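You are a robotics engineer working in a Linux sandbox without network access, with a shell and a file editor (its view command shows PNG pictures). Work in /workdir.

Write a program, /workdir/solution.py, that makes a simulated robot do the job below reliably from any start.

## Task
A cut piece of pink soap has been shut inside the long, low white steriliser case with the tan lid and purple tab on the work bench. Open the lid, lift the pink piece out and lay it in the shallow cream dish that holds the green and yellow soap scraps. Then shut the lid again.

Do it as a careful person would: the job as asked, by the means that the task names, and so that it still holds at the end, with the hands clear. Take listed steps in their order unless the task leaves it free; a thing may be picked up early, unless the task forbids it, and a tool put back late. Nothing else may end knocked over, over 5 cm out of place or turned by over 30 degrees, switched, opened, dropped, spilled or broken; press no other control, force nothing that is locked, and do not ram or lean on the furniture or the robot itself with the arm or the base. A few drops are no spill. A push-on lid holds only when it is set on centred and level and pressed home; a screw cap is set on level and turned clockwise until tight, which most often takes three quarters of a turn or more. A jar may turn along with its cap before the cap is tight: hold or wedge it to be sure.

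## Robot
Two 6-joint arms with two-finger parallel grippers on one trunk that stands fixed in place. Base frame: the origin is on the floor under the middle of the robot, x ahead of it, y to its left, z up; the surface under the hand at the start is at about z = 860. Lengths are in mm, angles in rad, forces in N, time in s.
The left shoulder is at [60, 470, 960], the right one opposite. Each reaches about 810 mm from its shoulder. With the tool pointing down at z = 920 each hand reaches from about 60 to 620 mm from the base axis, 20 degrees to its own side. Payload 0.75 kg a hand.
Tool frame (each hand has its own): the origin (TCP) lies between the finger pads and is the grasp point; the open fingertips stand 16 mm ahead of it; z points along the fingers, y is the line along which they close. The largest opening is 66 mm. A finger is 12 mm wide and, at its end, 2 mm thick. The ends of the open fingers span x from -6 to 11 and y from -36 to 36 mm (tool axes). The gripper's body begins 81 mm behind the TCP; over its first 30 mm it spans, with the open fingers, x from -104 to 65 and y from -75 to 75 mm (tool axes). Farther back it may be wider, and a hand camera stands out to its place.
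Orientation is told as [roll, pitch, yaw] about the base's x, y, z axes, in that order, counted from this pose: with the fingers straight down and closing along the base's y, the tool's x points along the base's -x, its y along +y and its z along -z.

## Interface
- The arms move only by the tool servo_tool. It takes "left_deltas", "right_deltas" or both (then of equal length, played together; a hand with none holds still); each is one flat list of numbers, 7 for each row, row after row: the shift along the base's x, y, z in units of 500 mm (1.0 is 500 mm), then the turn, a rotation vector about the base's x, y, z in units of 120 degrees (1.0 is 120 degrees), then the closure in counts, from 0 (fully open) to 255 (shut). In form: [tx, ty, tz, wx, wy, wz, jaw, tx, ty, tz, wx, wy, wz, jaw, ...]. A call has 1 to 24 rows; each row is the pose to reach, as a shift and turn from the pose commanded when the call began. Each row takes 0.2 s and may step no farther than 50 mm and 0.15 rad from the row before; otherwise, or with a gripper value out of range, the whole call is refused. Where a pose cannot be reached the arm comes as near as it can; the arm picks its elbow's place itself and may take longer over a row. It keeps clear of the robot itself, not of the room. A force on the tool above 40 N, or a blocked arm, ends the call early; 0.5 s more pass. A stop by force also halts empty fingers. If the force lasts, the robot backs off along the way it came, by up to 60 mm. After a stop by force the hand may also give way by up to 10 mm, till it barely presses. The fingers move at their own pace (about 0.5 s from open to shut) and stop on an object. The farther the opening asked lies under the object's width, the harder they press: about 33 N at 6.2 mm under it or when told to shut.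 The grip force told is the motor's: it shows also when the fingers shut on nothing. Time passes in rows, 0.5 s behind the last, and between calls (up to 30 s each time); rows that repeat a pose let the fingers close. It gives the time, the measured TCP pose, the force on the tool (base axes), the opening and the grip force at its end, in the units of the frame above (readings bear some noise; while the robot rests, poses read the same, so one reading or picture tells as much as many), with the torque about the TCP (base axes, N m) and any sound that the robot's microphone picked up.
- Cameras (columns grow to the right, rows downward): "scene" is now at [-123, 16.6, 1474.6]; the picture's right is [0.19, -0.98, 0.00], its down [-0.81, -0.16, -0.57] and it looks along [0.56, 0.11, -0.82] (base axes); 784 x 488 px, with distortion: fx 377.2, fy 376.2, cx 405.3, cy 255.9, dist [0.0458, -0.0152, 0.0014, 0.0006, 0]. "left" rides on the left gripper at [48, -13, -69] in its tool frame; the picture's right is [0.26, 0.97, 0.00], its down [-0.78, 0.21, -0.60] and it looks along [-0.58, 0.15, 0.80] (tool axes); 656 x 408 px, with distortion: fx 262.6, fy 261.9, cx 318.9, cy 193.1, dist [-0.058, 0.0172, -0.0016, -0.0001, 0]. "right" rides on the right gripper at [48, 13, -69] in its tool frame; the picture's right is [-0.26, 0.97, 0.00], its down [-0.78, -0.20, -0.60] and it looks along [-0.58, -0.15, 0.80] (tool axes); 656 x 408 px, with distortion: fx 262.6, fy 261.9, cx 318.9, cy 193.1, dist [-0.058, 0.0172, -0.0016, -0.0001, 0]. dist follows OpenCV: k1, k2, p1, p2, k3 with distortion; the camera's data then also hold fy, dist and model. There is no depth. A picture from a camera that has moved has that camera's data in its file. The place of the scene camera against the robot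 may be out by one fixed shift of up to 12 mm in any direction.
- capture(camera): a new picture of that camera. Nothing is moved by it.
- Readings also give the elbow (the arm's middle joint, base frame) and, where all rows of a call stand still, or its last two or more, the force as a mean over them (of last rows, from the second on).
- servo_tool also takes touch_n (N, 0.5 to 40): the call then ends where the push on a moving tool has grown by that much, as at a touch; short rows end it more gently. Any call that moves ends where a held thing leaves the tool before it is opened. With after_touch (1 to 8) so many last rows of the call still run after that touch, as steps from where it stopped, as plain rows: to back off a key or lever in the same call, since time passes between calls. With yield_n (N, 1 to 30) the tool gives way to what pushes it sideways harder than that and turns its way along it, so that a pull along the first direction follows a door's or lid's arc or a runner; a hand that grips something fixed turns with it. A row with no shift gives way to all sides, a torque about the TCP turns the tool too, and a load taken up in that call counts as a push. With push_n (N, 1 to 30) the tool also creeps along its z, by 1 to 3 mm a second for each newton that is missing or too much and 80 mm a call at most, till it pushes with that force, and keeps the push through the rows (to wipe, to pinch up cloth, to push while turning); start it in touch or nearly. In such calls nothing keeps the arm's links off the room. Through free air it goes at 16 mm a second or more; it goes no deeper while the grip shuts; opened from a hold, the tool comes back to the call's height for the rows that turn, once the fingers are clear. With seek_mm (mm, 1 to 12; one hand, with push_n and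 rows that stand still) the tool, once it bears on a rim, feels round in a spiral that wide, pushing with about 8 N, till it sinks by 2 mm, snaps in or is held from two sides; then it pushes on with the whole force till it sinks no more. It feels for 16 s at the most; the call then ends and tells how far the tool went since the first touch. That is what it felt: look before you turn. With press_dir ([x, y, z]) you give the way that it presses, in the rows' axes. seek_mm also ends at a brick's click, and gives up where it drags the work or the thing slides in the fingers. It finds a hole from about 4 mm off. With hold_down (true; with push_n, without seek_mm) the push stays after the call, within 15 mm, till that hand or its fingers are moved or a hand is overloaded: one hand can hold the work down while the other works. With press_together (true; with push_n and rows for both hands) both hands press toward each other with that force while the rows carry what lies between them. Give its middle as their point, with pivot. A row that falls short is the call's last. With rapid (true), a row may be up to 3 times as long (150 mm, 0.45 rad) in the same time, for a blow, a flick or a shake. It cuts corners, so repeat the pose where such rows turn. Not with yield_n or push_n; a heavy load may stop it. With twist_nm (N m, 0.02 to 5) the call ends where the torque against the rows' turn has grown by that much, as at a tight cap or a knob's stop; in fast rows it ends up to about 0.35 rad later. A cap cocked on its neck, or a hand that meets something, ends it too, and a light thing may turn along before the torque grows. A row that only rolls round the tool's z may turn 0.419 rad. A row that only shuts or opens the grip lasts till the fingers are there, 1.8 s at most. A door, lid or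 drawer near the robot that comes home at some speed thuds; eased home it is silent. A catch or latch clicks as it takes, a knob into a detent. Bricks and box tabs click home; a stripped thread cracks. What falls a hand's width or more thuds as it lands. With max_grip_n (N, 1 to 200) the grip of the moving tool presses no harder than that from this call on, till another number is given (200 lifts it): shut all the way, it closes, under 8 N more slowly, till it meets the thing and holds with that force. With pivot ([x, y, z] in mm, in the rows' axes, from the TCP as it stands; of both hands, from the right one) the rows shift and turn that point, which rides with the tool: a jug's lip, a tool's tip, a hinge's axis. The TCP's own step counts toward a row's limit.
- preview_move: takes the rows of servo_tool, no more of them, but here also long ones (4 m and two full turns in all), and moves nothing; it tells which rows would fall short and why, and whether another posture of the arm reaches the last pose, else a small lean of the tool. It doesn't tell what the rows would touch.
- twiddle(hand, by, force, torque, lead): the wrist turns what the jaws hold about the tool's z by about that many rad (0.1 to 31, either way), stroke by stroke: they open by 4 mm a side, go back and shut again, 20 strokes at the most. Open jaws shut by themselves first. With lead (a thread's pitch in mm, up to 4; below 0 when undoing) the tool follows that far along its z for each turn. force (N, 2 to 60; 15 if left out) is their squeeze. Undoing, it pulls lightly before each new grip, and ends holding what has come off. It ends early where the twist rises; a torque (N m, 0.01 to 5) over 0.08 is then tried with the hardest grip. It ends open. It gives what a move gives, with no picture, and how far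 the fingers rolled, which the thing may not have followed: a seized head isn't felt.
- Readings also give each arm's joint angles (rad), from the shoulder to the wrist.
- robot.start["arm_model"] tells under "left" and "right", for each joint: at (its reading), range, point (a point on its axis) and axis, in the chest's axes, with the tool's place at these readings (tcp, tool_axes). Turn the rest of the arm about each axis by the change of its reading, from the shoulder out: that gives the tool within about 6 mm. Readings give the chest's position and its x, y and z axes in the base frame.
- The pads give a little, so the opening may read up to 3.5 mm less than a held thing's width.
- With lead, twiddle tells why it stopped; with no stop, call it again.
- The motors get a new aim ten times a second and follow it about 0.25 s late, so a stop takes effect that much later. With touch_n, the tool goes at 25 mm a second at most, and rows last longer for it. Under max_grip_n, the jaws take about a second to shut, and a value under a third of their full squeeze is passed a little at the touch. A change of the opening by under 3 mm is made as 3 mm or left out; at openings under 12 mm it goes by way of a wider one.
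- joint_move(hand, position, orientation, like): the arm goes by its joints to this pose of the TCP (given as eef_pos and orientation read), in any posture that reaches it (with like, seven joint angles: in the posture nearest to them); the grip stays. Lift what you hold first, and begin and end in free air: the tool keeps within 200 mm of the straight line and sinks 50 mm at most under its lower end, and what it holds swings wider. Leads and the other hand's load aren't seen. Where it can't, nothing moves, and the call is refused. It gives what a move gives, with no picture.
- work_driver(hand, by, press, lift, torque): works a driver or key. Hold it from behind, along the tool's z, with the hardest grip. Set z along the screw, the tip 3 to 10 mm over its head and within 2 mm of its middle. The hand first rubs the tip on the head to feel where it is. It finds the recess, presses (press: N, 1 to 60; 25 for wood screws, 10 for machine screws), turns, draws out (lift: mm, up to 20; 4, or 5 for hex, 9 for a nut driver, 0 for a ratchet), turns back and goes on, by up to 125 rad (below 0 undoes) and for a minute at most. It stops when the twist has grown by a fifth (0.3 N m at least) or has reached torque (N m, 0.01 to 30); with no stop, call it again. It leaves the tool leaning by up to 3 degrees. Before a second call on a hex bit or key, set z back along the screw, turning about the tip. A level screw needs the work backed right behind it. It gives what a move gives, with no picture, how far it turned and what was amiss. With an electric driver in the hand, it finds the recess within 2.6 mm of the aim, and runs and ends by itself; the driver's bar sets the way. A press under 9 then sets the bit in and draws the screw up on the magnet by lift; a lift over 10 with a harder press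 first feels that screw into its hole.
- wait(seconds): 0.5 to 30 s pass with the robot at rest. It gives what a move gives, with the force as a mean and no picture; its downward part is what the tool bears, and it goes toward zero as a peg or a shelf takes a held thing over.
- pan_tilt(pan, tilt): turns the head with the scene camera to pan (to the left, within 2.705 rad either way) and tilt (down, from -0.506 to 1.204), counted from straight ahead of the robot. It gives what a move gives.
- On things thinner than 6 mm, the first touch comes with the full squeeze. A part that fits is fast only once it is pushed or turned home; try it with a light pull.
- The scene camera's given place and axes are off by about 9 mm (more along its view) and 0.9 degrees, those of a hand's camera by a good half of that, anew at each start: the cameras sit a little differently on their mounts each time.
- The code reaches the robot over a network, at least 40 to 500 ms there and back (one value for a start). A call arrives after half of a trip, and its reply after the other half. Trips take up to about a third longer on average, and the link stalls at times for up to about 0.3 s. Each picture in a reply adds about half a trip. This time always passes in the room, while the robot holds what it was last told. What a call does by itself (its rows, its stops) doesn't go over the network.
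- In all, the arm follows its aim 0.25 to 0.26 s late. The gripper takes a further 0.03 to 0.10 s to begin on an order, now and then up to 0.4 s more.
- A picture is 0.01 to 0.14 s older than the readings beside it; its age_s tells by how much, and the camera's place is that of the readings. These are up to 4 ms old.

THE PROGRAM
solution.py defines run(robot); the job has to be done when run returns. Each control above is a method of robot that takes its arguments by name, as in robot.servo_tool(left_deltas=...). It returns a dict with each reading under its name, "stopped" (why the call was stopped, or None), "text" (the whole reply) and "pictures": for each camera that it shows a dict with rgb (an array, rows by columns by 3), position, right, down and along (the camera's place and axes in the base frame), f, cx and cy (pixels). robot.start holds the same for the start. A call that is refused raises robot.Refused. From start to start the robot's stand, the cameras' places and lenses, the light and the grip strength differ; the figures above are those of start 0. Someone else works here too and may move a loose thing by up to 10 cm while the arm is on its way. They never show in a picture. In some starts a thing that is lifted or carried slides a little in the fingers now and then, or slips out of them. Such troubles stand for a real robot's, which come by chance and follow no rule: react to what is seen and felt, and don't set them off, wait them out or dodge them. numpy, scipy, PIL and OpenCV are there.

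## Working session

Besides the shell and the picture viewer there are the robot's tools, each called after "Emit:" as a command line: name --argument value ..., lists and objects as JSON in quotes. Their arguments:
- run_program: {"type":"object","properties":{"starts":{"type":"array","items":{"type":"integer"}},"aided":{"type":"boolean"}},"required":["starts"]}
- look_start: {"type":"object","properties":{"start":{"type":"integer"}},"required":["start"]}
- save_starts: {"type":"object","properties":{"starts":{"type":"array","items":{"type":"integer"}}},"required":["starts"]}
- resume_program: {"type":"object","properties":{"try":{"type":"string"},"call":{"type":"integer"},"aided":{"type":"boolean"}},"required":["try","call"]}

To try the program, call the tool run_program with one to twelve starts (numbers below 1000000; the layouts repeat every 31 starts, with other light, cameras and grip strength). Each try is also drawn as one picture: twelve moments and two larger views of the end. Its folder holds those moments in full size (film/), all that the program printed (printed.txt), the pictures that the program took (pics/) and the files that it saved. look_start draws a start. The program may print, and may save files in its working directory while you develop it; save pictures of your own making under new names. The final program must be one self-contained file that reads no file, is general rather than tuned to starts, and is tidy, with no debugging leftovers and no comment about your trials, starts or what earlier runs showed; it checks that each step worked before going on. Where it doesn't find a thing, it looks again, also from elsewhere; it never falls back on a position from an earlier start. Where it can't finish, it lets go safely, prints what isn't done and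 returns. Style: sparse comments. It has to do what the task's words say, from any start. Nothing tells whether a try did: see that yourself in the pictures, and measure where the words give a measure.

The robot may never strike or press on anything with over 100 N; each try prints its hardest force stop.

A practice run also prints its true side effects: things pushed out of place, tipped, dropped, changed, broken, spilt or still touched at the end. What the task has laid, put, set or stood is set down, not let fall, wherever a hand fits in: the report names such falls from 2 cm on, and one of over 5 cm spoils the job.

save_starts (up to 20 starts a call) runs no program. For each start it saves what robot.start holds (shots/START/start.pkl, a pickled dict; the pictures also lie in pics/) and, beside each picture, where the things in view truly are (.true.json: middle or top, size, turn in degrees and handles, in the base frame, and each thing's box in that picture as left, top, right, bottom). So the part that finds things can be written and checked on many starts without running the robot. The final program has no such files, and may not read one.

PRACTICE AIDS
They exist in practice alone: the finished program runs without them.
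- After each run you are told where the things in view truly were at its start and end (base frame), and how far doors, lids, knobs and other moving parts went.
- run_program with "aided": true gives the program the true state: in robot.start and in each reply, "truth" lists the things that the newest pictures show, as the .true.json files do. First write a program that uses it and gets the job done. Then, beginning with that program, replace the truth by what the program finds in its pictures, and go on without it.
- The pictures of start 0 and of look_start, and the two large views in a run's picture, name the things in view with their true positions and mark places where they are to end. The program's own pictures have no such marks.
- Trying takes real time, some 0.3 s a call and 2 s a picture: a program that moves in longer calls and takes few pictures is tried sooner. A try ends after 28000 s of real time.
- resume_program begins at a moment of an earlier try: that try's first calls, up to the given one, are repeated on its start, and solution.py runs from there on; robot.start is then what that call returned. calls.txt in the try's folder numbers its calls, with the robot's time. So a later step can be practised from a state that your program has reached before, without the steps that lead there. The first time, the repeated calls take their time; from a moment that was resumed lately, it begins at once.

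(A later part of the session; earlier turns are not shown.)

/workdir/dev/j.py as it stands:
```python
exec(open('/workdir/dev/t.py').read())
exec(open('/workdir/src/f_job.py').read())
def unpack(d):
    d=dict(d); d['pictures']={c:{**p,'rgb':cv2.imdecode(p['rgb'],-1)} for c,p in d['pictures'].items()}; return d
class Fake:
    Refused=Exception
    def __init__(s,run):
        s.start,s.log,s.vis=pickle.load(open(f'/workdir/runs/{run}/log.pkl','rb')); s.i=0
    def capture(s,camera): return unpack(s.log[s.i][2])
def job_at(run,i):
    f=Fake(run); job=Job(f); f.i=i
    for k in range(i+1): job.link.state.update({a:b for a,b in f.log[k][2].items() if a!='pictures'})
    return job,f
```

```bash
cd /workdir; grep -E "move|take_|swing|TEXT|track_tab|release|grip|TRUE" runs/017_start10/trace.txt | cut -c1-170 | tail -70; cat dev/wrap.py
```

```text
[17 ]   track_tab Case([418.7  51.3 933.8] y0.1 t0.0 lid 0.0)
[18 41.0]       move l 5 [376.1  51.2 964.7] miss [-2.5 -1.5  1.8] push [0. 0. 0.] q3 1.42
[19 42.3]       move l 2 [376.1  51.2 964.7] miss [ 0.6  0.3 -2.4] push [0. 0. 0.] q3 1.43
[20 46.2] take_tab [ 1.3  0.5 -1.7] 40.0
[21 48.9]       move l 6 [389.8  51.7 999.1] miss [-0.9 -0.4 -2.9] push [ 0.   0.  -0.2] q3 1.32
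[22 51.3]       move l 7 [ 419.5   51.8 1033.9] miss [-0.1 -1.  -0.8] push [0. 0. 0.] q3 1.11
[23 54.5]       move l 8 [ 465.2   51.8 1054.8] miss [ 0.1 -1.5 -1.1] push [0. 0. 0.] q3 0.82
[24 56.8]       move l 6 [ 483.5   51.9 1056.9] miss [-0.1 -1.6 -0.1] push [0. 0. 0.] q3 0.69
[26 60.5]       move l 4 [ 470.9   51.8 1084.6] miss [ 2.6  0.1 -3.9] push [ 0.  -0.2  0. ] q3 0.60
[26 60.5] swing_lid Case([418.7  51.3 933.8] y0.1 t0.0 lid 79.0)
[27 61.8]       move l 2 [ 453.7   51.3 1098.8] miss [ 0.4 -1.   0.4] push [0. 0. 0.] q3 0.67
[28 ]    TRUE uv steriliser lid [480.0, 50.0, 997.0] None None
[28 ]    TRUE soap scrap [430.0, 50.0, 883.0] 90.0 0
[31 73.4]       move l 9 [422.3  50.4 941.3] miss [-1.4  1.7  5.1] push [0. 0. 0.] q3 1.15
[33 80.3]       move l 9 [431.2  51.3 893.6] miss [-0.7  0.9  2.3] push [0.  2.2 0. ] q3 1.12
[34 81.8]       move l 2 [431.2  51.3 893.6] miss [ 0.6 -0.6  2.8] push [0. 0. 0.] q3 1.10
[36 89.3]       move l 11 [429.9  50.6 968.6] miss [ 1.6 -0.3 -3.1] push [ 0.  -0.5 -0.1] q3 1.11
[36 89.3] take_soap [-4.8  0.  20.7] y-0.1 t13.9 29.4
[37 ]    TRUE uv steriliser lid [479.0, 50.0, 997.0] None None
[37 ]    TRUE soap scrap [432.0, 49.0, 952.0] 90.0 10
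[38 94.5]       move l 13 [284.7  10.1 911.3] miss [-1.2 -0.7  2.2] push [0. 0. 0.] q3 1.32
[39 ]    TRUE soap scrap [282.0, 7.0, 899.0] 90.0 5
[40 97.3]       move l 6 [284.7  10.1 883.6] miss [ 1.  -0.3 -0.1] push [0. 0. 0.] q3 1.36
[42 101.2]       move l 5 [286.   10.  918.5] miss [-0.   0.5 -3.4] push [ 0.  -0.3  0. ] q3 1.30
[42 101.2] release [284.7  10.1 881.3] y-0.0 t13.9 soap [286.5   9.6 861.4] y0.1 t5.1
[43 106.5]       move l 13 [ 280.  420. 1120.] miss [ 1.4 -0.8  4.1] push [0. 0. 0.] q3 1.77
[45 111.5]       move r 7 [ 269.8 -275.9 1082.4] miss [1.6 0.3 0.6] push [0. 0. 0.] q3 2.01
[46 ]    TRUE soap scrap [285.0, 7.0, 865.0] 91.0 0
[47 114.8]       move r 5 [ 307.9 -159.2 1060.3] miss [-0.1 -0.7 -2.1] push [0. 0. 0.] q3 1.70
[49 118.3]       move r 6 [ 303.2 -285.3  989.8] miss [0.8 2.2 2.3] push [0. 0. 0.] q3 2.24
[51 121.5]       move r 4 [ 351.7 -261.5 1008.6] miss [-1.1 -0.3 -2.4] push [ 0.   0.  -0.2] q3 1.85
[53 124.2]       move r 3 [ 354.6 -219.1 1058.8] miss [ 1.2 -2.6 -1.2] push [ 0.   0.  -0.2] q3 1.60
[55 127.3]       move r 3 [ 355.5 -248.2 1009.2] miss [-1.3  2.4  0.4] push [0. 0. 0.] q3 1.79
[57 131.5]       move r 9 [ 286.5    9.6 1000. ] miss [ 1.2 -0.9 -2.5] push [0. 0. 0.] q3 0.90
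[60 136.8]       move r 5 [275.    5.7 925.7] miss [ 0.3 -0.1 -1.6] push [0. 0. 0.] q3 1.30
[62 141.0]       move r 8 [277.8   5.5 876.6] miss [-1.9  0.4  2.4] push [0.  1.2 0. ] q3 1.30
[63 142.5]       move r 2 [277.8   5.5 876.6] miss [-1.5  0.8  2.4] push [-0.2  0.3  0. ] q3 1.29
[65 148.2]       move r 5 [275.6   6.6 903.3] miss [ 2.8 -0.5 -0.5] push [0. 0. 0.] q3 1.30
[65 148.2] take_soap [ 3.4  0.  20.6] y0.0 t14.0 29.4
[66 154.8]       move r 18 [ 363.9 -174.2  920.5] miss [-0.9  0.3  3. ] push [0.  0.1 0. ] q3 1.80
[67 156.1]       move r 2 [ 363.9 -174.2  920.5] miss [ 0.2  0.5 -0.4] push [0.  0.5 0. ] q3 1.80
[69 160.6]       move r 8 [ 360.9 -173.6  881. ] miss [ 1.9 -0.4  2.8] push [0.  1.  0.5] q3 1.88
[70 162.0]       move r 2 [ 360.9 -173.6  881. ] miss [1.3 0.3 2.4] push [0.  0.9 0. ] q3 1.88
[72 165.6]       move r 5 [ 361.9 -172.8  918.6] miss [-0.6 -0.6 -0.3] push [ 0.   0.  -0.2] q3 1.83
[72 165.6] release [ 360.9 -173.6  880.5] y-0.7 t15.3 soap [ 370.6 -173.3  863. ] y-0.8 t0.5
[73 167.4]       move r 4 [ 370.6 -173.3 1000. ] miss [-1.5  1.2 -1. ] push [ 0.  -0.  -0.6] q3 1.57
[76 173.4]       move r 8 [ 280. -420. 1120.] miss [2.1 0.5 2.9] push [0. 0. 0.] q3 1.77
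[77 177.1]       move l 13 [ 453.9   51.3 1099.9] miss [-0.4 -0.9 -0.8] push [0. 0. 0.] q3 0.68
[79 180.0]       move l 3 [ 472.6   50.1 1084.5] miss [-0.6 -1.3 -2.7] push [0. 0. 0.] q3 0.54
[80 ]   track_tab Case([417.4  49.4 930. ] y-0.1 t0.0 lid 79.0)
[81 183.4]       move l 6 [ 483.5   49.3 1054.7] miss [ 1.4 -0.2 -4.3] push [0.  0.2 0. ] q3 0.68
[82 184.9]       move l 2 [ 483.5   49.3 1054.7] miss [ 1.  -0.5 -5.5] push [0. 0. 0.] q3 0.69
[85 192.7]       move l 4 [ 461.1   49.2 1083.2] miss [ 0.3 -0.2  0.9] push [ 0.  -0.4  0. ] q3 0.62
[87 ]    TRUE uv steriliser lid [474.0, 49.0, 996.0] None None
[87 ]    TRUE uv steriliser box [417.0, 50.0, 897.0] -91.0 0
[88 197.5]       move l 3 [ 458.1   48.8 1080.9] miss [-0.1  0.1  2.6] push [0. 0. 0.] q3 0.75
[89 ]   track_tab Case([417.7  49.2 929.3] y-0.6 t0.0 lid 72.9)
[90 200.4]       move l 5 [ 471.6   48.7 1052.9] miss [-2.3  0.5  1.2] push [-0.3  0.   0. ] q3 0.86
[91 201.8]       move l 2 [ 471.6   48.7 1052.9] miss [ 0.5 -0.3 -4.4] push [0. 0. 0.] q3 0.83
[92 205.9] take_tab [ 1.1  0.4 -7.1] 36.8
[93 209.0]       move l 7 [ 437.8   49.4 1035.4] miss [ 1.7  0.4 -3.6] push [0. 0. 0.] q3 1.05
[94 211.4]       move l 7 [ 403.1   49.8 1009. ] miss [ 1.7  0.9 -3.1] push [0.2 0.  0. ] q3 1.25
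[95 214.2]       move l 8 [379.6  50.  967.3] miss [3.3 2.6 2. ] push [0.9 0.  0. ] q3 1.42
[96 218.3]       move l 14 [375.7  50.  950.2] miss [3.6 2.4 8.8] push [0.1 3.6 2.6] q3 1.45
[98 221.9]       move l 4 [362.2  50.2 977.4] miss [-2.1 -2.8  5.2] push [ 0.  -0.2  0. ] q3 1.43
[98 221.9] swing_lid Case([417.7  49.2 929.3] y-0.6 t0.0 lid 0.0)
[99 224.8]       move l 7 [ 452.7   48.9 1094.3] miss [-1.3 -1.8  4.7] push [0. 0. 0.] q3 0.69
[100 ]    TRUE uv steriliser lid [416.0, 50.0, 939.0] None None
[100 ]    TRUE uv steriliser box [403.0, 51.0, 897.0] -91.0 0
[101 230.2]       move l 11 [ 280.  420. 1120.] miss [-0.3 -1.8  1.4] push [0. 0. 0.] q3 1.78


import pickle, time, traceback
_run = run
def run(robot):
    np.set_printoptions(precision=1, suppress=True, linewidth=200)
    log = []; out = []
    def fmt(x):
        if isinstance(x, Case): return f'Case({fmt(x.pose)} lid {x.lid if x.lid is None else round(float(x.lid), 1)})'
        if isinstance(x, Dish): return f'Dish({fmt(x.pose)})'
        if isinstance(x, Pose): return f'{x.p} y{x.yaw:.1f} t{np.degrees(np.arccos(min(1, abs(x.R[2, 2])))):.1f}'
        if isinstance(x, tuple): return ' '.join(fmt(y) for y in x)
        if isinstance(x, (View, Fit)): return '' if isinstance(x, View) else f'share {x.share():.2f} {x.matched}'
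        return str(x)
    def say(*a): out.append(f'[{len(log)} {log[-1][2].get("time", "") if log else ""}] ' + ' '.join(fmt(x) for x in a))
    class Spy:
        start = robot.start; Refused = robot.Refused
        def __getattr__(s, name):
            def f(**kw):
                r = getattr(robot, name)(**kw); d = {k: v for k, v in r.items() if k not in ('pictures',)}
                d['pictures'] = {c: {k: (cv2.imencode('.png', np.asarray(v, np.uint8))[1] if k == 'rgb' else v) for k, v in p.items()} for c, p in (r.get('pictures') or {}).items()}
                log.append((name, kw, d))
                ex = [k for k in r['text'].split('\n') if k and not k.startswith(('left_', 'right_', 'chest', 'head', 'time')) and 'joints allow' not in k and 'stops so far' not in k]
                if name == 'servo_tool' and (ex or r['stopped']): say('TEXT', r['stopped'], ex)
                for t in r.get('truth', []) if name == 'capture' else []:
                    if t['name'] in ('uv steriliser box', 'uv steriliser lid', 'soap scrap dish') or (t['name'] == 'soap scrap' and t['centre'][1] > -150):
                        key = (t['name'], str(t['centre']), t.get('yaw'), t.get('tilt'))
                        if key not in seen: seen.add(key); say('   TRUE', *key)
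                return r
            return f
    seen = set(); vis = []
    def enc(x):
        if isinstance(x, View): return ('View', x.index, enc(x.eye), enc(x.tool), cv2.imencode('.png', x.free)[1])
        if isinstance(x, Pose): return ('Pose', x.p.copy(), x.R.copy())
        if isinstance(x, Case): return ('Case', enc(x.pose), x.lid)
        if isinstance(x, Dish): return ('Dish', enc(x.pose), {k: enc(v) for k, v in x.scraps.items()})
        if isinstance(x, Fit): return ('Fit', x.x, x.matched, x.sampled)
        if isinstance(x, tuple): return ('tuple',) + tuple(enc(y) for y in x)
        return x
    picture = Link.picture
    def pic(s, camera):
        v = picture(s, camera); v.index = len(log) - 1; return v
    Link.picture = pic
    g = globals()
    def trace(name):
        f = g[name]
        def w(*a, **k):
            e = enc(a); r = f(*a, **k)
            if name != 'fit_bar' or a[1] == 'pink': say(' ', name, r); vis.append((name, e, enc(r)))
            return r
        g[name] = w
    for n in ('find_case', 'track_tab', 'track_well', 'find_dish', 'track_dish', 'track_held', 'fit_bar'): trace(n)
    def method(name, after):
        f = getattr(Job, name)
        def w(s, *a, **k):
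            if name == 'see_soap': vis.append((name, enc((a[0], a[1], s.case, s.dish)), None))
            r = f(s, *a, **k); say(name, *after(s, r, *a)); return r
        setattr(Job, name, w)
    method('see_soap', lambda s, r, *a: (r, s.soap))
    method('soap_grasp', lambda s, r, *a: (r, 'room %.1f %.1f' % (s.room(r[0].out(BODY)).min(), s.room(r[0].out(fingers(46))).min())))
    method('take_tab', lambda s, r, arm: (arm.tool.p - tab_grasp(s.case).p, arm.gap))
    method('calibrate', lambda s, r, arm, thing: (arm.side, np.degrees(arm.offsets), 'shift', arm.tool.p - arm.read_tool.p, 'lean', np.degrees(spin_between(arm.read_tool.R, arm.tool.R))))
    method('swing_lid', lambda s, r, *a: (s.case,))
    method('take_soap', lambda s, r, arm: (s.held, arm.gap))
    method('release', lambda s, r, arm, pose: (pose, 'soap', s.soap))
    fo = Arm.follow
    def follow(s, course):
        r = fo(s, course); t = s.true(course[-1])
        say('      move', s.side[0], len(course), t.p, 'miss', s.tool.p - t.p, 'push', s.pushed()[:3] / s.GIVE, 'q3 %.2f' % s.angles[2]); return r
    Arm.follow = follow
    try:
        _run(Spy())
    except Exception:
        traceback.print_exc()
    finally:
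        start = dict(robot.start); start.pop('truth', None)
        pickle.dump((start, log, vis), open('log.pkl', 'wb')); open('trace.txt', 'w').write('\n'.join(out) + '\n')
```

```bash
cd /workdir; cat dev/lead.py; python3 dev/lead.py 017_start10 left 76 99 2>&1 | cut -c1-230; ls runs/017_start10 runs/017_start10/film runs/017_start10/pics | head -80
```

```text
exec(open('dev/j.py').read())
run=sys.argv[1]; h=sys.argv[2]; a,b=int(sys.argv[3]),int(sys.argv[4])
f=Fake(run); link=Link(f); arm=Arm(link,h); cmd=arm.read_tool; q=arm.angles
for i,(n,kw,r) in enumerate(f.log):
    if n!='servo_tool': continue
    link.state.update({k:v for k,v in r.items() if k!='pictures'})
    if h+'_deltas' not in kw: continue
    d=np.reshape(kw[h+'_deltas'],(-1,7))[-1]
    cmd=Pose(cmd.p+d[:3]*500,spin(d[3:6]*np.radians(120))@cmd.R)
    qc=arm.refine(cmd,arm.angles,20)[0]
    if a<=i<b: print(i,r['time'],len(kw[h+'_deltas'])//7,'jaw %3d'%d[6],'gap',r[h+'_finger_gap'],'q',np.round(arm.angles*1000).astype(int),'lead',np.round((qc-arm.angles)*1000).astype(int),'p',arm.read_tool.p,'dp',cmd.p-arm.read_tool.p,'F',r[h+'_contact_force'])
76 177.1 13 jaw   0 gap 65.9 q [  984   605   676  -501  1521 -2222] lead [  0 -20  45  -1 -54  19] p [ 453.1   51.1 1094. ] dp [ 2.1 -3.1 -0.3] F [-5.2, 8.8, -2.7]
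78 180.0 3 jaw   0 gap 65.9 q [  945   702   543  -453  1566 -2280] lead [ -5 -39  74   8 -67  16] p [ 471.4   49.6 1076.6] dp [ 2.1 -1.1  0.6] F [-17.2, 22.9, -11.6]
80 183.4 8 jaw   0 gap 65.9 q [  927   685   685  -456  1442 -2246] lead [ -3 -23  57   0 -61  21] p [ 484.2   50.2 1045.1] dp [ 2.5 -1.9 -3. ] F [0.3, -0.8, 5.9]
81 184.9 3 jaw   0 gap 65.9 q [  926   686   686  -452  1442 -2246] lead [  0 -68  69  -4 -69  26] p [ 483.8   49.9 1043.9] dp [-0.9  0.6 19.8] F [0.7, -0.7, -5.3]
82 189.1 6 jaw 255 gap 35.8 q [  925   684   704  -454  1429 -2240] lead [  0 -45  44   0 -52  17] p [ 484.7   50.4 1039.8] dp [-0.2 -1.3 13.8] F [3.8, -3.6, 0.5]
83 190.8 3 jaw  61 gap 49.9 q [  924   682   707  -453  1427 -2236] lead [ -1 -44  47  -3 -53  16] p [ 484.6   50.5 1040. ] dp [ 0.6 -0.4 13. ] F [-2.8, 3.9, -4.8]
84 192.7 5 jaw  61 gap 49.9 q [  962   657   617  -459  1547 -2252] lead [  1 -79  73  -4 -67  22] p [ 460.8   49.8 1079. ] dp [-2.3  2.9 24.8] F [1.3, -1.5, -8.0]
85 194.4 3 jaw   0 gap 65.9 q [  962   656   610  -459  1552 -2252] lead [  0 -56  74  -1 -68  22] p [ 460.6   50.1 1081.6] dp [-0.1  0.5 11. ] F [-7.0, 11.1, -8.8]
87 197.5 4 jaw   0 gap 65.9 q [  978   591   754  -499  1453 -2210] lead [  0 -69  67  -6 -66  26] p [ 457.6   49.7 1078.4] dp [-1.8  2.3 20.3] F [18.1, -26.0, 9.5]
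89 200.4 6 jaw   0 gap 65.9 q [  958   588   860  -499  1347 -2178] lead [ -5  -7  29  -2 -47  15] p [ 468.9   50.2 1049. ] dp [ 3.9 -2.1 -3.6] F [0.1, -3.8, 6.3]
90 201.8 2 jaw   0 gap 65.9 q [  955   616   826  -497  1369 -2184] lead [ -3 -19  38  -2 -55  12] p [ 471.6   49.4 1043.4] dp [ 2.9 -2.3  0.7] F [-14.8, 20.0, -8.9]
91 205.9 6 jaw 255 gap 36.8 q [  953   615   835  -495  1363 -2184] lead [  0 -28  29  -6 -46  16] p [ 472.2   50.1 1040.7] dp [ 1.3 -2.1  8.9] F [-8.5, 13.5, -2.3]
92 209.0 8 jaw 255 gap 36.5 q [ 1008   516  1054  -533  1282 -2071] lead [  2 -51  38  -8 -53  17] p [ 439.2   51.  1026.9] dp [-1.3 -1.1 18.5] F [9.9, -15.2, 1.4]
93 211.4 7 jaw 255 gap 36.5 q [ 1067   446  1253  -568  1200 -1948] lead [  7 -51  31 -17 -49  23] p [ 404.5   52.1 1001.5] dp [-2.  -2.7 19.7] F [13.7, -20.4, 2.3]
94 214.2 9 jaw 255 gap 36.5 q [ 1111   424  1420  -632  1096 -1814] lead [ 11  -4  19  -8 -40  25] p [382.8  54.3 965.2] dp [-4.1 -6.8 -2.4] F [6.5, -4.8, 4.7]
95 218.3 15 jaw 255 gap 36.5 q [ 1117   427  1453  -645  1066 -1780] lead [ 12  12  25  -4 -48  34] p [379.3  54.2 954.9] dp [ -5.9  -7.1 -13. ] F [5.1, -6.2, 15.6]
96 220.0 3 jaw   0 gap 65.9 q [ 1127   425  1450  -638  1064 -1775] lead [  0 -28  13 -15 -43  26] p [374.6  49.9 955.6] dp [ 1.5 -5.  12.4] F [1.3, 0.9, -5.4]
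97 221.9 5 jaw   0 gap 65.9 q [ 1153   386  1430  -612  1126 -1785] lead [  0 -37   7 -14 -36  16] p [360.1  49.  978.5] dp [ 1.9 -4.  18.7] F [1.8, -2.6, -7.7]
98 224.8 8 jaw   0 gap 65.9 q [  987   598   686  -490  1507 -2226] lead [ -2 -29  55   1 -60  17] p [ 451.    47.7 1093.8] dp [ 2.1 -1.8  1.4] F [-0.2, -0.9, 3.7]
runs/017_start10:
calls.txt
film
film.png
log.pkl
pics
printed.txt
solution.py
trace.txt

runs/017_start10/film:
00_0s.png
01_11s.png
02_34s.png
03_46s.png
04_62s.png
05_86s.png
06_101s.png
07_122s.png
08_155s.png
09_173s.png
10_206s.png
11_230s.png

runs/017_start10/pics:
000_left.json
000_left.png
000_right.json
000_right.png
000_scene.json
000_scene.png
005_scene.json
005_scene.png
007_left.json
007_left.png
010_left.json
010_left.png
012_left.json
012_left.png
015_left.json
015_left.png
017_left.json
017_left.png
020_left.json
020_left.png
022_left.json
022_left.png
037_left.json
037_left.png
039_left.json
039_left.png
043_left.json
043_left.png
050_scene.json
050_scene.png
052_left.json
052_left.png
062_right.json
062_right.png
065_right.json
065_right.png
067_right.json
067_right.png
070_right.json
070_right.png
072_right.json
072_right.png
074_right.json
074_right.png
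077_right.json
077_right.png
080_right.json
080_right.png
089_right.json
089_right.png
097_right.json
097_right.png
101_left.json
101_left.png
103_left.json
```

```bash
cd /workdir; cat src/a_geometry.py src/c_case.py; cat dev/t.py dev/j.py
```

```text
"""Open the steriliser, move the pink soap piece to the scrap dish and shut the lid.

Lengths are in mm. Angles are in degrees, except joint angles and rotation vectors.
"""
from copy import copy
from dataclasses import dataclass
from itertools import product
from typing import Callable

import cv2
import numpy as np
from scipy import ndimage
from scipy.optimize import least_squares
from scipy.spatial.transform import Rotation

BENCH = 860.0
HANDS = ("left", "right")
DOWN = np.diag([-1.0, 1.0, -1.0])

# The case's frame: origin in the middle of its top, x toward the hinge, z up.
CASE_HALF = np.array([75.0, 117.5])
CASE_HEIGHT = 74.0
HINGE = np.array([74.0, 0.0, 4.0])
DISPLAY = np.array([-59.0, 50.0, 0.3])
BUTTON = np.array([-59.0, -75.0, 4.0])
WELL_MIDDLE = np.array([14.0, 0.0, -56.5])
WELL_HALF = np.array([47.5, 102.0])
TAB_WIDTH = 40.0

SOAP_HALF = np.array([24.0, 15.0, 5.5])
DISH_HALF = np.array([85.0, 40.0])
DISH_RIM = 14.0
DISH_FLOOR = 3.0


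class Trouble(Exception):
    """A step could not be done."""


# ---------------------------------------------------------------- geometry

def spin(vector):
    return cv2.Rodrigues(np.asarray(vector, float))[0]


def spin_between(start, end):
    return Rotation.from_matrix(end @ start.T).as_rotvec()


def about(axis, degrees):
    return spin(np.eye(3)["xyz".index(axis)] * np.radians(degrees))


def wrap(degrees, period=360.0):
    return (degrees + period / 2) % period - period / 2


@dataclass
class Pose:
    p: np.ndarray
    R: np.ndarray

    def out(self, points):
        return np.asarray(points, float) @ self.R.T + self.p

    def into(self, points):
        return (np.asarray(points, float) - self.p) @ self.R

    def __matmul__(self, other):
        return Pose(self.out(other.p), self.R @ other.R)

    def inverse(self):
        return Pose(-self.p @ self.R, self.R.T)

    def shifted(self, shift):
        return Pose(self.p + shift, self.R)

    def backed(self, distance):
        return self.shifted(-distance * self.R[:, 2])

    @property
    def yaw(self):
        return np.degrees(np.arctan2(self.R[1, 0], self.R[0, 0]))


def apart(one, other):
    return np.linalg.norm(one.p - other.p)


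def turned(one, other):
    return np.degrees(np.linalg.norm(spin_between(one.R, other.R)))


def level(x, y, z, yaw):
    return Pose(np.array([x, y, z], float), about("z", yaw))


def hinged(angle):
    turn = about("y", angle)
    return Pose(HINGE - turn @ HINGE, turn)


def reaching(heading, tilt):
    """Tool axes with the hand's camera toward the heading and the fingers leaning that way."""
    return about("z", heading) @ about("y", -tilt) @ about("z", 180) @ DOWN


def lattice(*axes):
    return np.array(list(product(*axes)), float)


def rounded_box(middle, half, radius):
    steps = np.radians([0, 30, 60, 90])
    ball = np.array([(np.cos(u) * np.cos(v), np.sin(u) * np.cos(v), np.sin(v))
                     for u in steps for v in steps])
    corner = np.asarray(half) - radius + radius * ball
    return np.concatenate([middle + corner * signs for signs in product((-1, 1), repeat=3)])


def rounded_ring(middle, half, radius):
    steps = np.radians(np.linspace(0, 90, 7))
    corner = np.asarray(half) - radius + radius * np.c_[np.cos(steps), np.sin(steps)]
    ring = np.concatenate([corner * signs for signs in product((-1, 1), repeat=2)])
    return np.c_[ring, np.zeros(len(ring))] + middle


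def box_distance(points, middle, half):
    beyond = np.abs(points - middle) - half
    return np.linalg.norm(np.maximum(beyond, 0), axis=-1) + np.minimum(beyond.max(-1), 0)


DECK = [
    Part(rounded_ring(DISPLAY, (9, 20), 0.1), "dark", spacing=2),
    Part(np.r_[rounded_ring(BUTTON, (10, 10), 10), rounded_ring(BUTTON - [0, 0, 4], (10, 10), 10)],
         "violet", spacing=2),
    Part(rounded_ring([-59, -35, 0.3], (4, 4), 4), "dark", spacing=2),
]
SHELL = Part(np.concatenate([rounded_ring([0, 0, z], CASE_HALF - inset, 25 - inset)
                             for z, inset in ((0, 2.6), (-2.6, 0), (-71.4, 0), (-74, 2.6))]),
             "blue", lambda p: (p[:, 0] < -46) & (p[:, 2] > -66), spacing=3)
WELL = Part(rounded_ring(WELL_MIDDLE * [1, 1, 0], WELL_HALF, 10), "dark",
            lambda p: (p[:, 0] < 50) & ((np.abs(p[:, 1]) < 88) | (p[:, 0] > -20)), spacing=6)
TAB = Part(rounded_box([-37, 0, 19], [5, 20, 10], 4), "blue", on_lid=True, spacing=2)


@dataclass
class Case:
    pose: Pose
    lid: float = 0.0

    LANDMARK = (-59, -10, 0)
    HEIGHT = BENCH + CASE_HEIGHT
    STATIONS = ((-120, 60, 165, 20), (-120, -60, 110, 35), (-120, 0, 75, 38), (35, 0, 110, 35), (0, 60, 210, 38))

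    @property
    def heading(self):
        return self.pose.yaw

    def find(self, view):
        return find_case(view, self.pose)

    @property
    def lid_pose(self):
        return self.pose @ hinged(self.lid)

    def pose_of(self, part):
        return self.lid_pose if part.on_lid else self.pose


def case_guesses(view):
    """Poses at which a black window and a purple knob lie as on the case's deck."""
    red, green, blue = view.planes
    bright = (red + green + blue) / 3
    around = cv2.dilate(bright, np.ones((41, 41)))
    z = BENCH + CASE_HEIGHT
    windows = [b for b in view.blobs(bright < 0.3 * around, z) if 24 < b.length < 56 and 8 < b.width < 30]
    violet = (np.minimum(blue, 1.25 * red) - green) / (bright + 20) > 0.1
    knobs = [b for b in view.blobs(violet, z) if 11 < b.length < 36 and b.width > 6]
    for window, knob in product(windows, knobs):
        across = window.middle - knob.middle
        if 100 < np.linalg.norm(across) < 155:
            turn = about("z", np.degrees(np.arctan2(across[1], across[0])) - 90)
            middle = (window.middle + knob.middle - turn @ (DISPLAY + BUTTON)) / 2
            yield Pose(np.r_[middle[:2], z], turn)


def fit_case(view, case, parts, spread, reaches):
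    """x holds the case's place and yaw, the lid's angle and the camera's lean about x and y."""
    def place(x, part):
        return Case(level(*x[:4]), x[4]).pose_of(part), leaned(view, [*x[5:], 0])

    fit = fit_outlines(view, parts, place, np.r_[case.pose.p, case.pose.yaw, case.lid, 0, 0], spread, reaches)
    return Case(level(*fit.x[:4]), fit.x[4]), np.r_[fit.x[5:], 0], fit


def lid_angle(view, pose):
    """The angle at which the purple tab shows best, or None."""
    angles = np.arange(-4.0, 110.0)
    sideways = np.outer(np.arange(-6, 7, 2.0), (view.eye.R.T @ pose.R[:, 1])[:2])
    scores = []
    for angle in angles:
        lid = Case(pose, angle).lid_pose
        colours = view.colours(lid.out([(-37, y, z) for y in range(-14, 15, 4) for z in (16, 20, 24)]))
        purple = np.sum(colours[:, 2] > 1.02 * colours[:, 1]) / 24
        count = len(outline(view, TAB, lid, view.eye)[0])
        scores.append(purple * edge_score(view, [TAB], [lid], sideways).max() / max(count, 20) if purple else 0)
    return angles[np.argmax(scores)] if max(scores) > 0.08 else None


def find_case(view, expected=None):
    """The case, or None; the view is levelled by it. The lid's angle is None where the tab is hidden."""
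    guesses = list(case_guesses(view))
    if expected:
        depth = view.eye.into(expected.out(DISPLAY))[2]
        guesses.append(expected.shifted(best_shift(view, DECK, [expected] * 3, depth, 30)))
    spread = [20, 20, 8, 8, 1, view.doubt, view.doubt]
    fits = [fit_case(view, Case(guess), DECK + [SHELL], spread, (9, 6, 4, 3, 2, 2)) for guess in guesses]
    fits = [f for f in fits
            if f[2].share() > 0.6 and f[2].share(slice(3)) > 0.65 and np.sort(f[2].matched[:3])[1] >= 8]
    if not fits:
        return None
    case, lean, _ = max(fits, key=lambda f: f[2].matched.sum())
    view.eye = leaned(view, lean)
    case.lid = lid_angle(view, case.pose)
    if case.lid is not None:
        case = fit_case(view, case, DECK + [SHELL, TAB], [5, 5, 3, 2, 4, 0.01, 0.01], (5, 3, 2, 2))[0]
    return case


def track_tab(view, case):
    """The case again, fitted from close by so that its tab lies where it shows; None if it doesn't."""
    depth = view.eye.into(case.lid_pose.out(TAB.corners.mean(0)))[2]
    case = Case(case.pose.shifted(best_shift(view, [TAB], [case.lid_pose], depth, 34)), case.lid)
    spread = [5, 5, 3, 1.5, 2 if case.lid else 0.01, 0.01, 0.01]
    case, _, fit = fit_case(view, case, [TAB] + DECK, spread, (9, 6, 4, 3, 2, 2))
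    return case if fit.matched[0] > 30 and fit.share(0) > 0.45 else None


def track_well(view, case):
    """The open case again, fitted from close above its well; unchanged if too little of it shows."""
    found, _, fit = fit_case(view, case, DECK + [SHELL, WELL], [6, 6, 5, 3, 0.01, 0.01, 0.01], (16, 10, 6, 4, 2, 2))
    return found if fit.share() > 0.65 and fit.matched.sum() > 60 else case
import glob, pickle, json, sys, time
exec(''.join(open(f).read() for f in sorted(glob.glob('/workdir/src/[a-e]_*.py'))))
from PIL import Image
np.set_printoptions(precision=1,suppress=True,linewidth=200)
def tool_of(r,h): return Pose(np.array(r[h+'_eef_pos'],float),Rotation.from_euler('xyz',r[h+'_orientation']).as_matrix()@DOWN)
def handview(pic,st,h,mount=None):
    v=View(pic); t=tool_of(st,h); q=1
    if mount is None: mount,q=calibrate_mount(v,t,st[h+'_finger_gap'])
    v.tool=t; v.eye=t@mount; mask_fingers(v,mount,st[h+'_finger_gap']); return v,mount,q
def draw(v,items,eye=None,k=1.0):
    z=v.rgb.astype(np.uint8).copy(); z[v.free==0]=z[v.free==0]//2+np.array([0,0,90],np.uint8); z=cv2.resize(z,None,fx=k,fy=k,interpolation=cv2.INTER_CUBIC)
    for pose,V in items: cv2.polylines(z,[((cv2.convexHull(v.project(pose.out(V),eye).astype(np.float32))+.5)*k*16-8).astype(np.int32)],True,(0,255,0),1,cv2.LINE_AA,4)
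    return z
def sheet(T,cols,f='/workdir/view/z.png'):
    h=max(t.shape[0] for t in T); w=max(t.shape[1] for t in T); W=np.zeros((h*((len(T)+cols-1)//cols),w*cols,3),np.uint8)
    for i,t in enumerate(T): W[i//cols*h:i//cols*h+t.shape[0],i%cols*w:i%cols*w+t.shape[1]]=t
    Image.fromarray(W).save(f)
def truth(s,name):
    return [x for x in json.load(open(f'/workdir/shots/{s}/pics/000_scene.true.json'))['things'] if x['name']==name]
def load(run):
    start,log,vis=pickle.load(open(f'/workdir/runs/{run}/log.pkl','rb'))
    def dec(x):
        if not isinstance(x,tuple): return x
        k=x[0]
        if k=='View':
            (cam,p),=log[x[1]][2]['pictures'].items(); v=View({**p,'rgb':cv2.imdecode(p['rgb'],-1)}); v.eye=dec(x[2]); v.tool=dec(x[3]); v.free=cv2.imdecode(x[4],-1); v.index=x[1]; v.cam=cam; return v
        if k=='Pose': return Pose(x[1],x[2])
        if k=='Case': return Case(dec(x[1]),x[2])
        if k=='Dish': return Dish(dec(x[1]),{a:dec(b) for a,b in x[2].items()})
        if k=='Fit': return Fit(*x[1:])
        return tuple(dec(y) for y in x[1:])
    return log,vis,dec
exec(open('/workdir/dev/t.py').read())
exec(open('/workdir/src/f_job.py').read())
def unpack(d):
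    d=dict(d); d['pictures']={c:{**p,'rgb':cv2.imdecode(p['rgb'],-1)} for c,p in d['pictures'].items()}; return d
class Fake:
    Refused=Exception
    def __init__(s,run):
        s.start,s.log,s.vis=pickle.load(open(f'/workdir/runs/{run}/log.pkl','rb')); s.i=0
    def capture(s,camera): return unpack(s.log[s.i][2])
def job_at(run,i):
    f=Fake(run); job=Job(f); f.i=i
    for k in range(i+1): job.link.state.update({a:b for a,b in f.log[k][2].items() if a!='pictures'})
    return job,f
```

```bash
cd /workdir; ls runs | tail -30; for r in runs/01[5-7]*; do echo $r; grep -B3 -E "\] take_tab" $r/trace.txt | grep -E "move|take_tab" | cut -c1-130; done
```

```text
007_start2
007_start3
007_start5
008_start0
009_start0
009_start1
009_start2
010_start2
011_start1
011_start2
011_start3
012_start1
012_start2
012_start3
012_start4
013_start1
013_start2
013_start4
013_start5
014_start2
014_start7
015_start2
016_start2
016_start6
016_start7
016_start8
017_start10
017_start11
017_start7
017_start9
runs/015_start2
runs/016_start2
[38 66.4]       move l 5 [423.7 102.4 964.2] miss [ 0.  -0.8  2.7] push [0.  0.2 0. ] q3 1.53
[39 67.7]       move l 2 [423.7 102.4 964.2] miss [-0.2 -0.7  1. ] push [0. 0. 0.] q3 1.54
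[40 69.5] take_tab [-0.5 -0.3  0.2] 42.1
[108 195.2]       move l 2 [ 508.6  100.9 1082. ] miss [-2.1  0.1  1.6] push [0. 0. 0.] q3 0.86
[110 197.6]       move l 5 [ 521.9  100.7 1054. ] miss [ 0.8 -1.5 -1. ] push [-0.1  1.2  0.3] q3 0.88
[111 199.7] take_tab [ 1.3 -0.3 -6.7] 39.2
runs/016_start6
[39 63.2]       move l 5 [378.6 100.9 964. ] miss [-1.1 -1.2  3.2] push [0.  0.1 0. ] q3 1.65
[40 64.2]       move l 2 [378.6 100.9 964. ] miss [-0.6  0.2  0.1] push [0.  0.1 0. ] q3 1.65
[41 66.0] take_tab [-0.8  0.2 -1.1] 43.8
[108 185.3]       move l 6 [ 495.1   99.1 1087.6] miss [-2.7 -0.1  1.5] push [0. 0. 0.] q3 0.64
[110 187.9]       move l 6 [ 505.    98.7 1055.7] miss [-0.5 -1.1  2.1] push [0. 0. 0.] q3 0.70
[111 189.7] take_tab [-1.  -0.5  2.1] 42.0
runs/016_start7
[34 69.2]       move l 9 [367.2  51.7 991.8] miss [ 0.3 -0.4  0.7] push [0. 0. 0.] q3 1.38
[36 72.1]       move l 5 [380.5  51.8 965.4] miss [-1.2  0.4  0.9] push [0. 0. 0.] q3 1.42
[37 74.0] take_tab [-1.2  0.4 -2.4] 43.9
[121 242.0]       move l 2 [ 469.    50.4 1084.1] miss [-0.6  0.1  4.3] push [0. 0. 0.] q3 0.69
[123 244.9]       move l 6 [ 482.4   49.5 1057.3] miss [-1.1 -0.4  1.1] push [0. 0. 0.] q3 0.77
[124 247.0] take_tab [-1.3 -0.2  0.1] 41.8
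runs/016_start8
[16 31.9]       move l 9 [406.3 100.3 990.7] miss [-0.4 -0.3  0.8] push [0. 0. 0.] q3 1.52
[18 34.2]       move l 5 [421.3 100.1 964.2] miss [-0.7 -1.2  1.1] push [0. 0. 0.] q3 1.53
[19 36.0] take_tab [-1.  -0.8  1.2] 42.6
[100 178.9]       move l 2 [ 519.4   99.7 1084.8] miss [ 0.1 -1.9 -1.7] push [0. 0. 0.] q3 0.65
[102 181.2]       move l 5 [ 531.2  100.3 1056.6] miss [-0.4 -1.1  1.2] push [0. 0. 0.] q3 0.73
[103 183.0] take_tab [-0.3 -1.1  1.9] 42.1
runs/017_start10
[18 41.0]       move l 5 [376.1  51.2 964.7] miss [-2.5 -1.5  1.8] push [0. 0. 0.] q3 1.42
[19 42.3]       move l 2 [376.1  51.2 964.7] miss [ 0.6  0.3 -2.4] push [0. 0. 0.] q3 1.43
[20 46.2] take_tab [ 1.3  0.5 -1.7] 40.0
[90 200.4]       move l 5 [ 471.6   48.7 1052.9] miss [-2.3  0.5  1.2] push [-0.3  0.   0. ] q3 0.86
[91 201.8]       move l 2 [ 471.6   48.7 1052.9] miss [ 0.5 -0.3 -4.4] push [0. 0. 0.] q3 0.83
[92 205.9] take_tab [ 1.1  0.4 -7.1] 36.8
runs/017_start11
[19 39.3]       move l 5 [423.9 100.6 965.6] miss [-1.7 -2.   2.2] push [0. 0. 0.] q3 1.52
[20 40.4]       move l 2 [423.9 100.6 965.6] miss [ 1.1  0.4 -0.3] push [0. 0. 0.] q3 1.53
[21 44.1] take_tab [ 1.5  0.3 -0.7] 39.9
[80 168.7]       move l 5 [ 532.9   99.9 1058.2] miss [-0.6 -2.6 -0. ] push [0.  0.3 0. ] q3 0.73
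[81 170.0]       move l 2 [ 532.9   99.9 1058.2] miss [0.6 0.5 0.5] push [0. 0. 0.] q3 0.72
[82 174.0] take_tab [ 1.4  1.1 -1.3] 39.5
runs/017_start7
[16 37.6]       move l 7 [367.5  51.  991.9] miss [0.9 0.4 1. ] push [0. 0. 0.] q3 1.37
[18 40.5]       move l 5 [380.9  51.1 965.1] miss [-1.4  0.4  0.5] push [0. 0. 0.] q3 1.41
[19 44.4] take_tab [-1.   0.5 -1.3] 40.0
[77 177.2]       move l 3 [ 477.4   50.8 1085. ] miss [ 0.  -0.3 -1.7] push [0. 0. 0.] q3 0.53
[79 180.5]       move l 5 [ 489.3   50.1 1057.9] miss [ 0.3 -1.  -0.3] push [-0.1  0.   0. ] q3 0.64
[80 184.6] take_tab [ 0.6 -0.3  4.7] 40.0
runs/017_start9
[18 42.3]       move l 5 [371.4 101.2 964.2] miss [-1.5  0.3  2.2] push [0. 0. 0.] q3 1.66
[19 43.8]       move l 2 [371.4 101.2 964.2] miss [ 0.5  1.2 -0.9] push [0. 0. 0.] q3 1.66
[20 47.8] take_tab [ 0.4  0.8 -0.9] 39.5
[78 184.6]       move l 6 [ 491.   100.3 1086.7] miss [ 0.4 -1.5  0.9] push [0. 0. 0.] q3 0.52
[80 188.0]       move l 6 [ 500.6   99.8 1054.5] miss [ 0.1 -1.3 -0.5] push [0. 0. 0.] q3 0.64
[81 192.0] take_tab [ 2.   0.1 -0.3] 39.9
```

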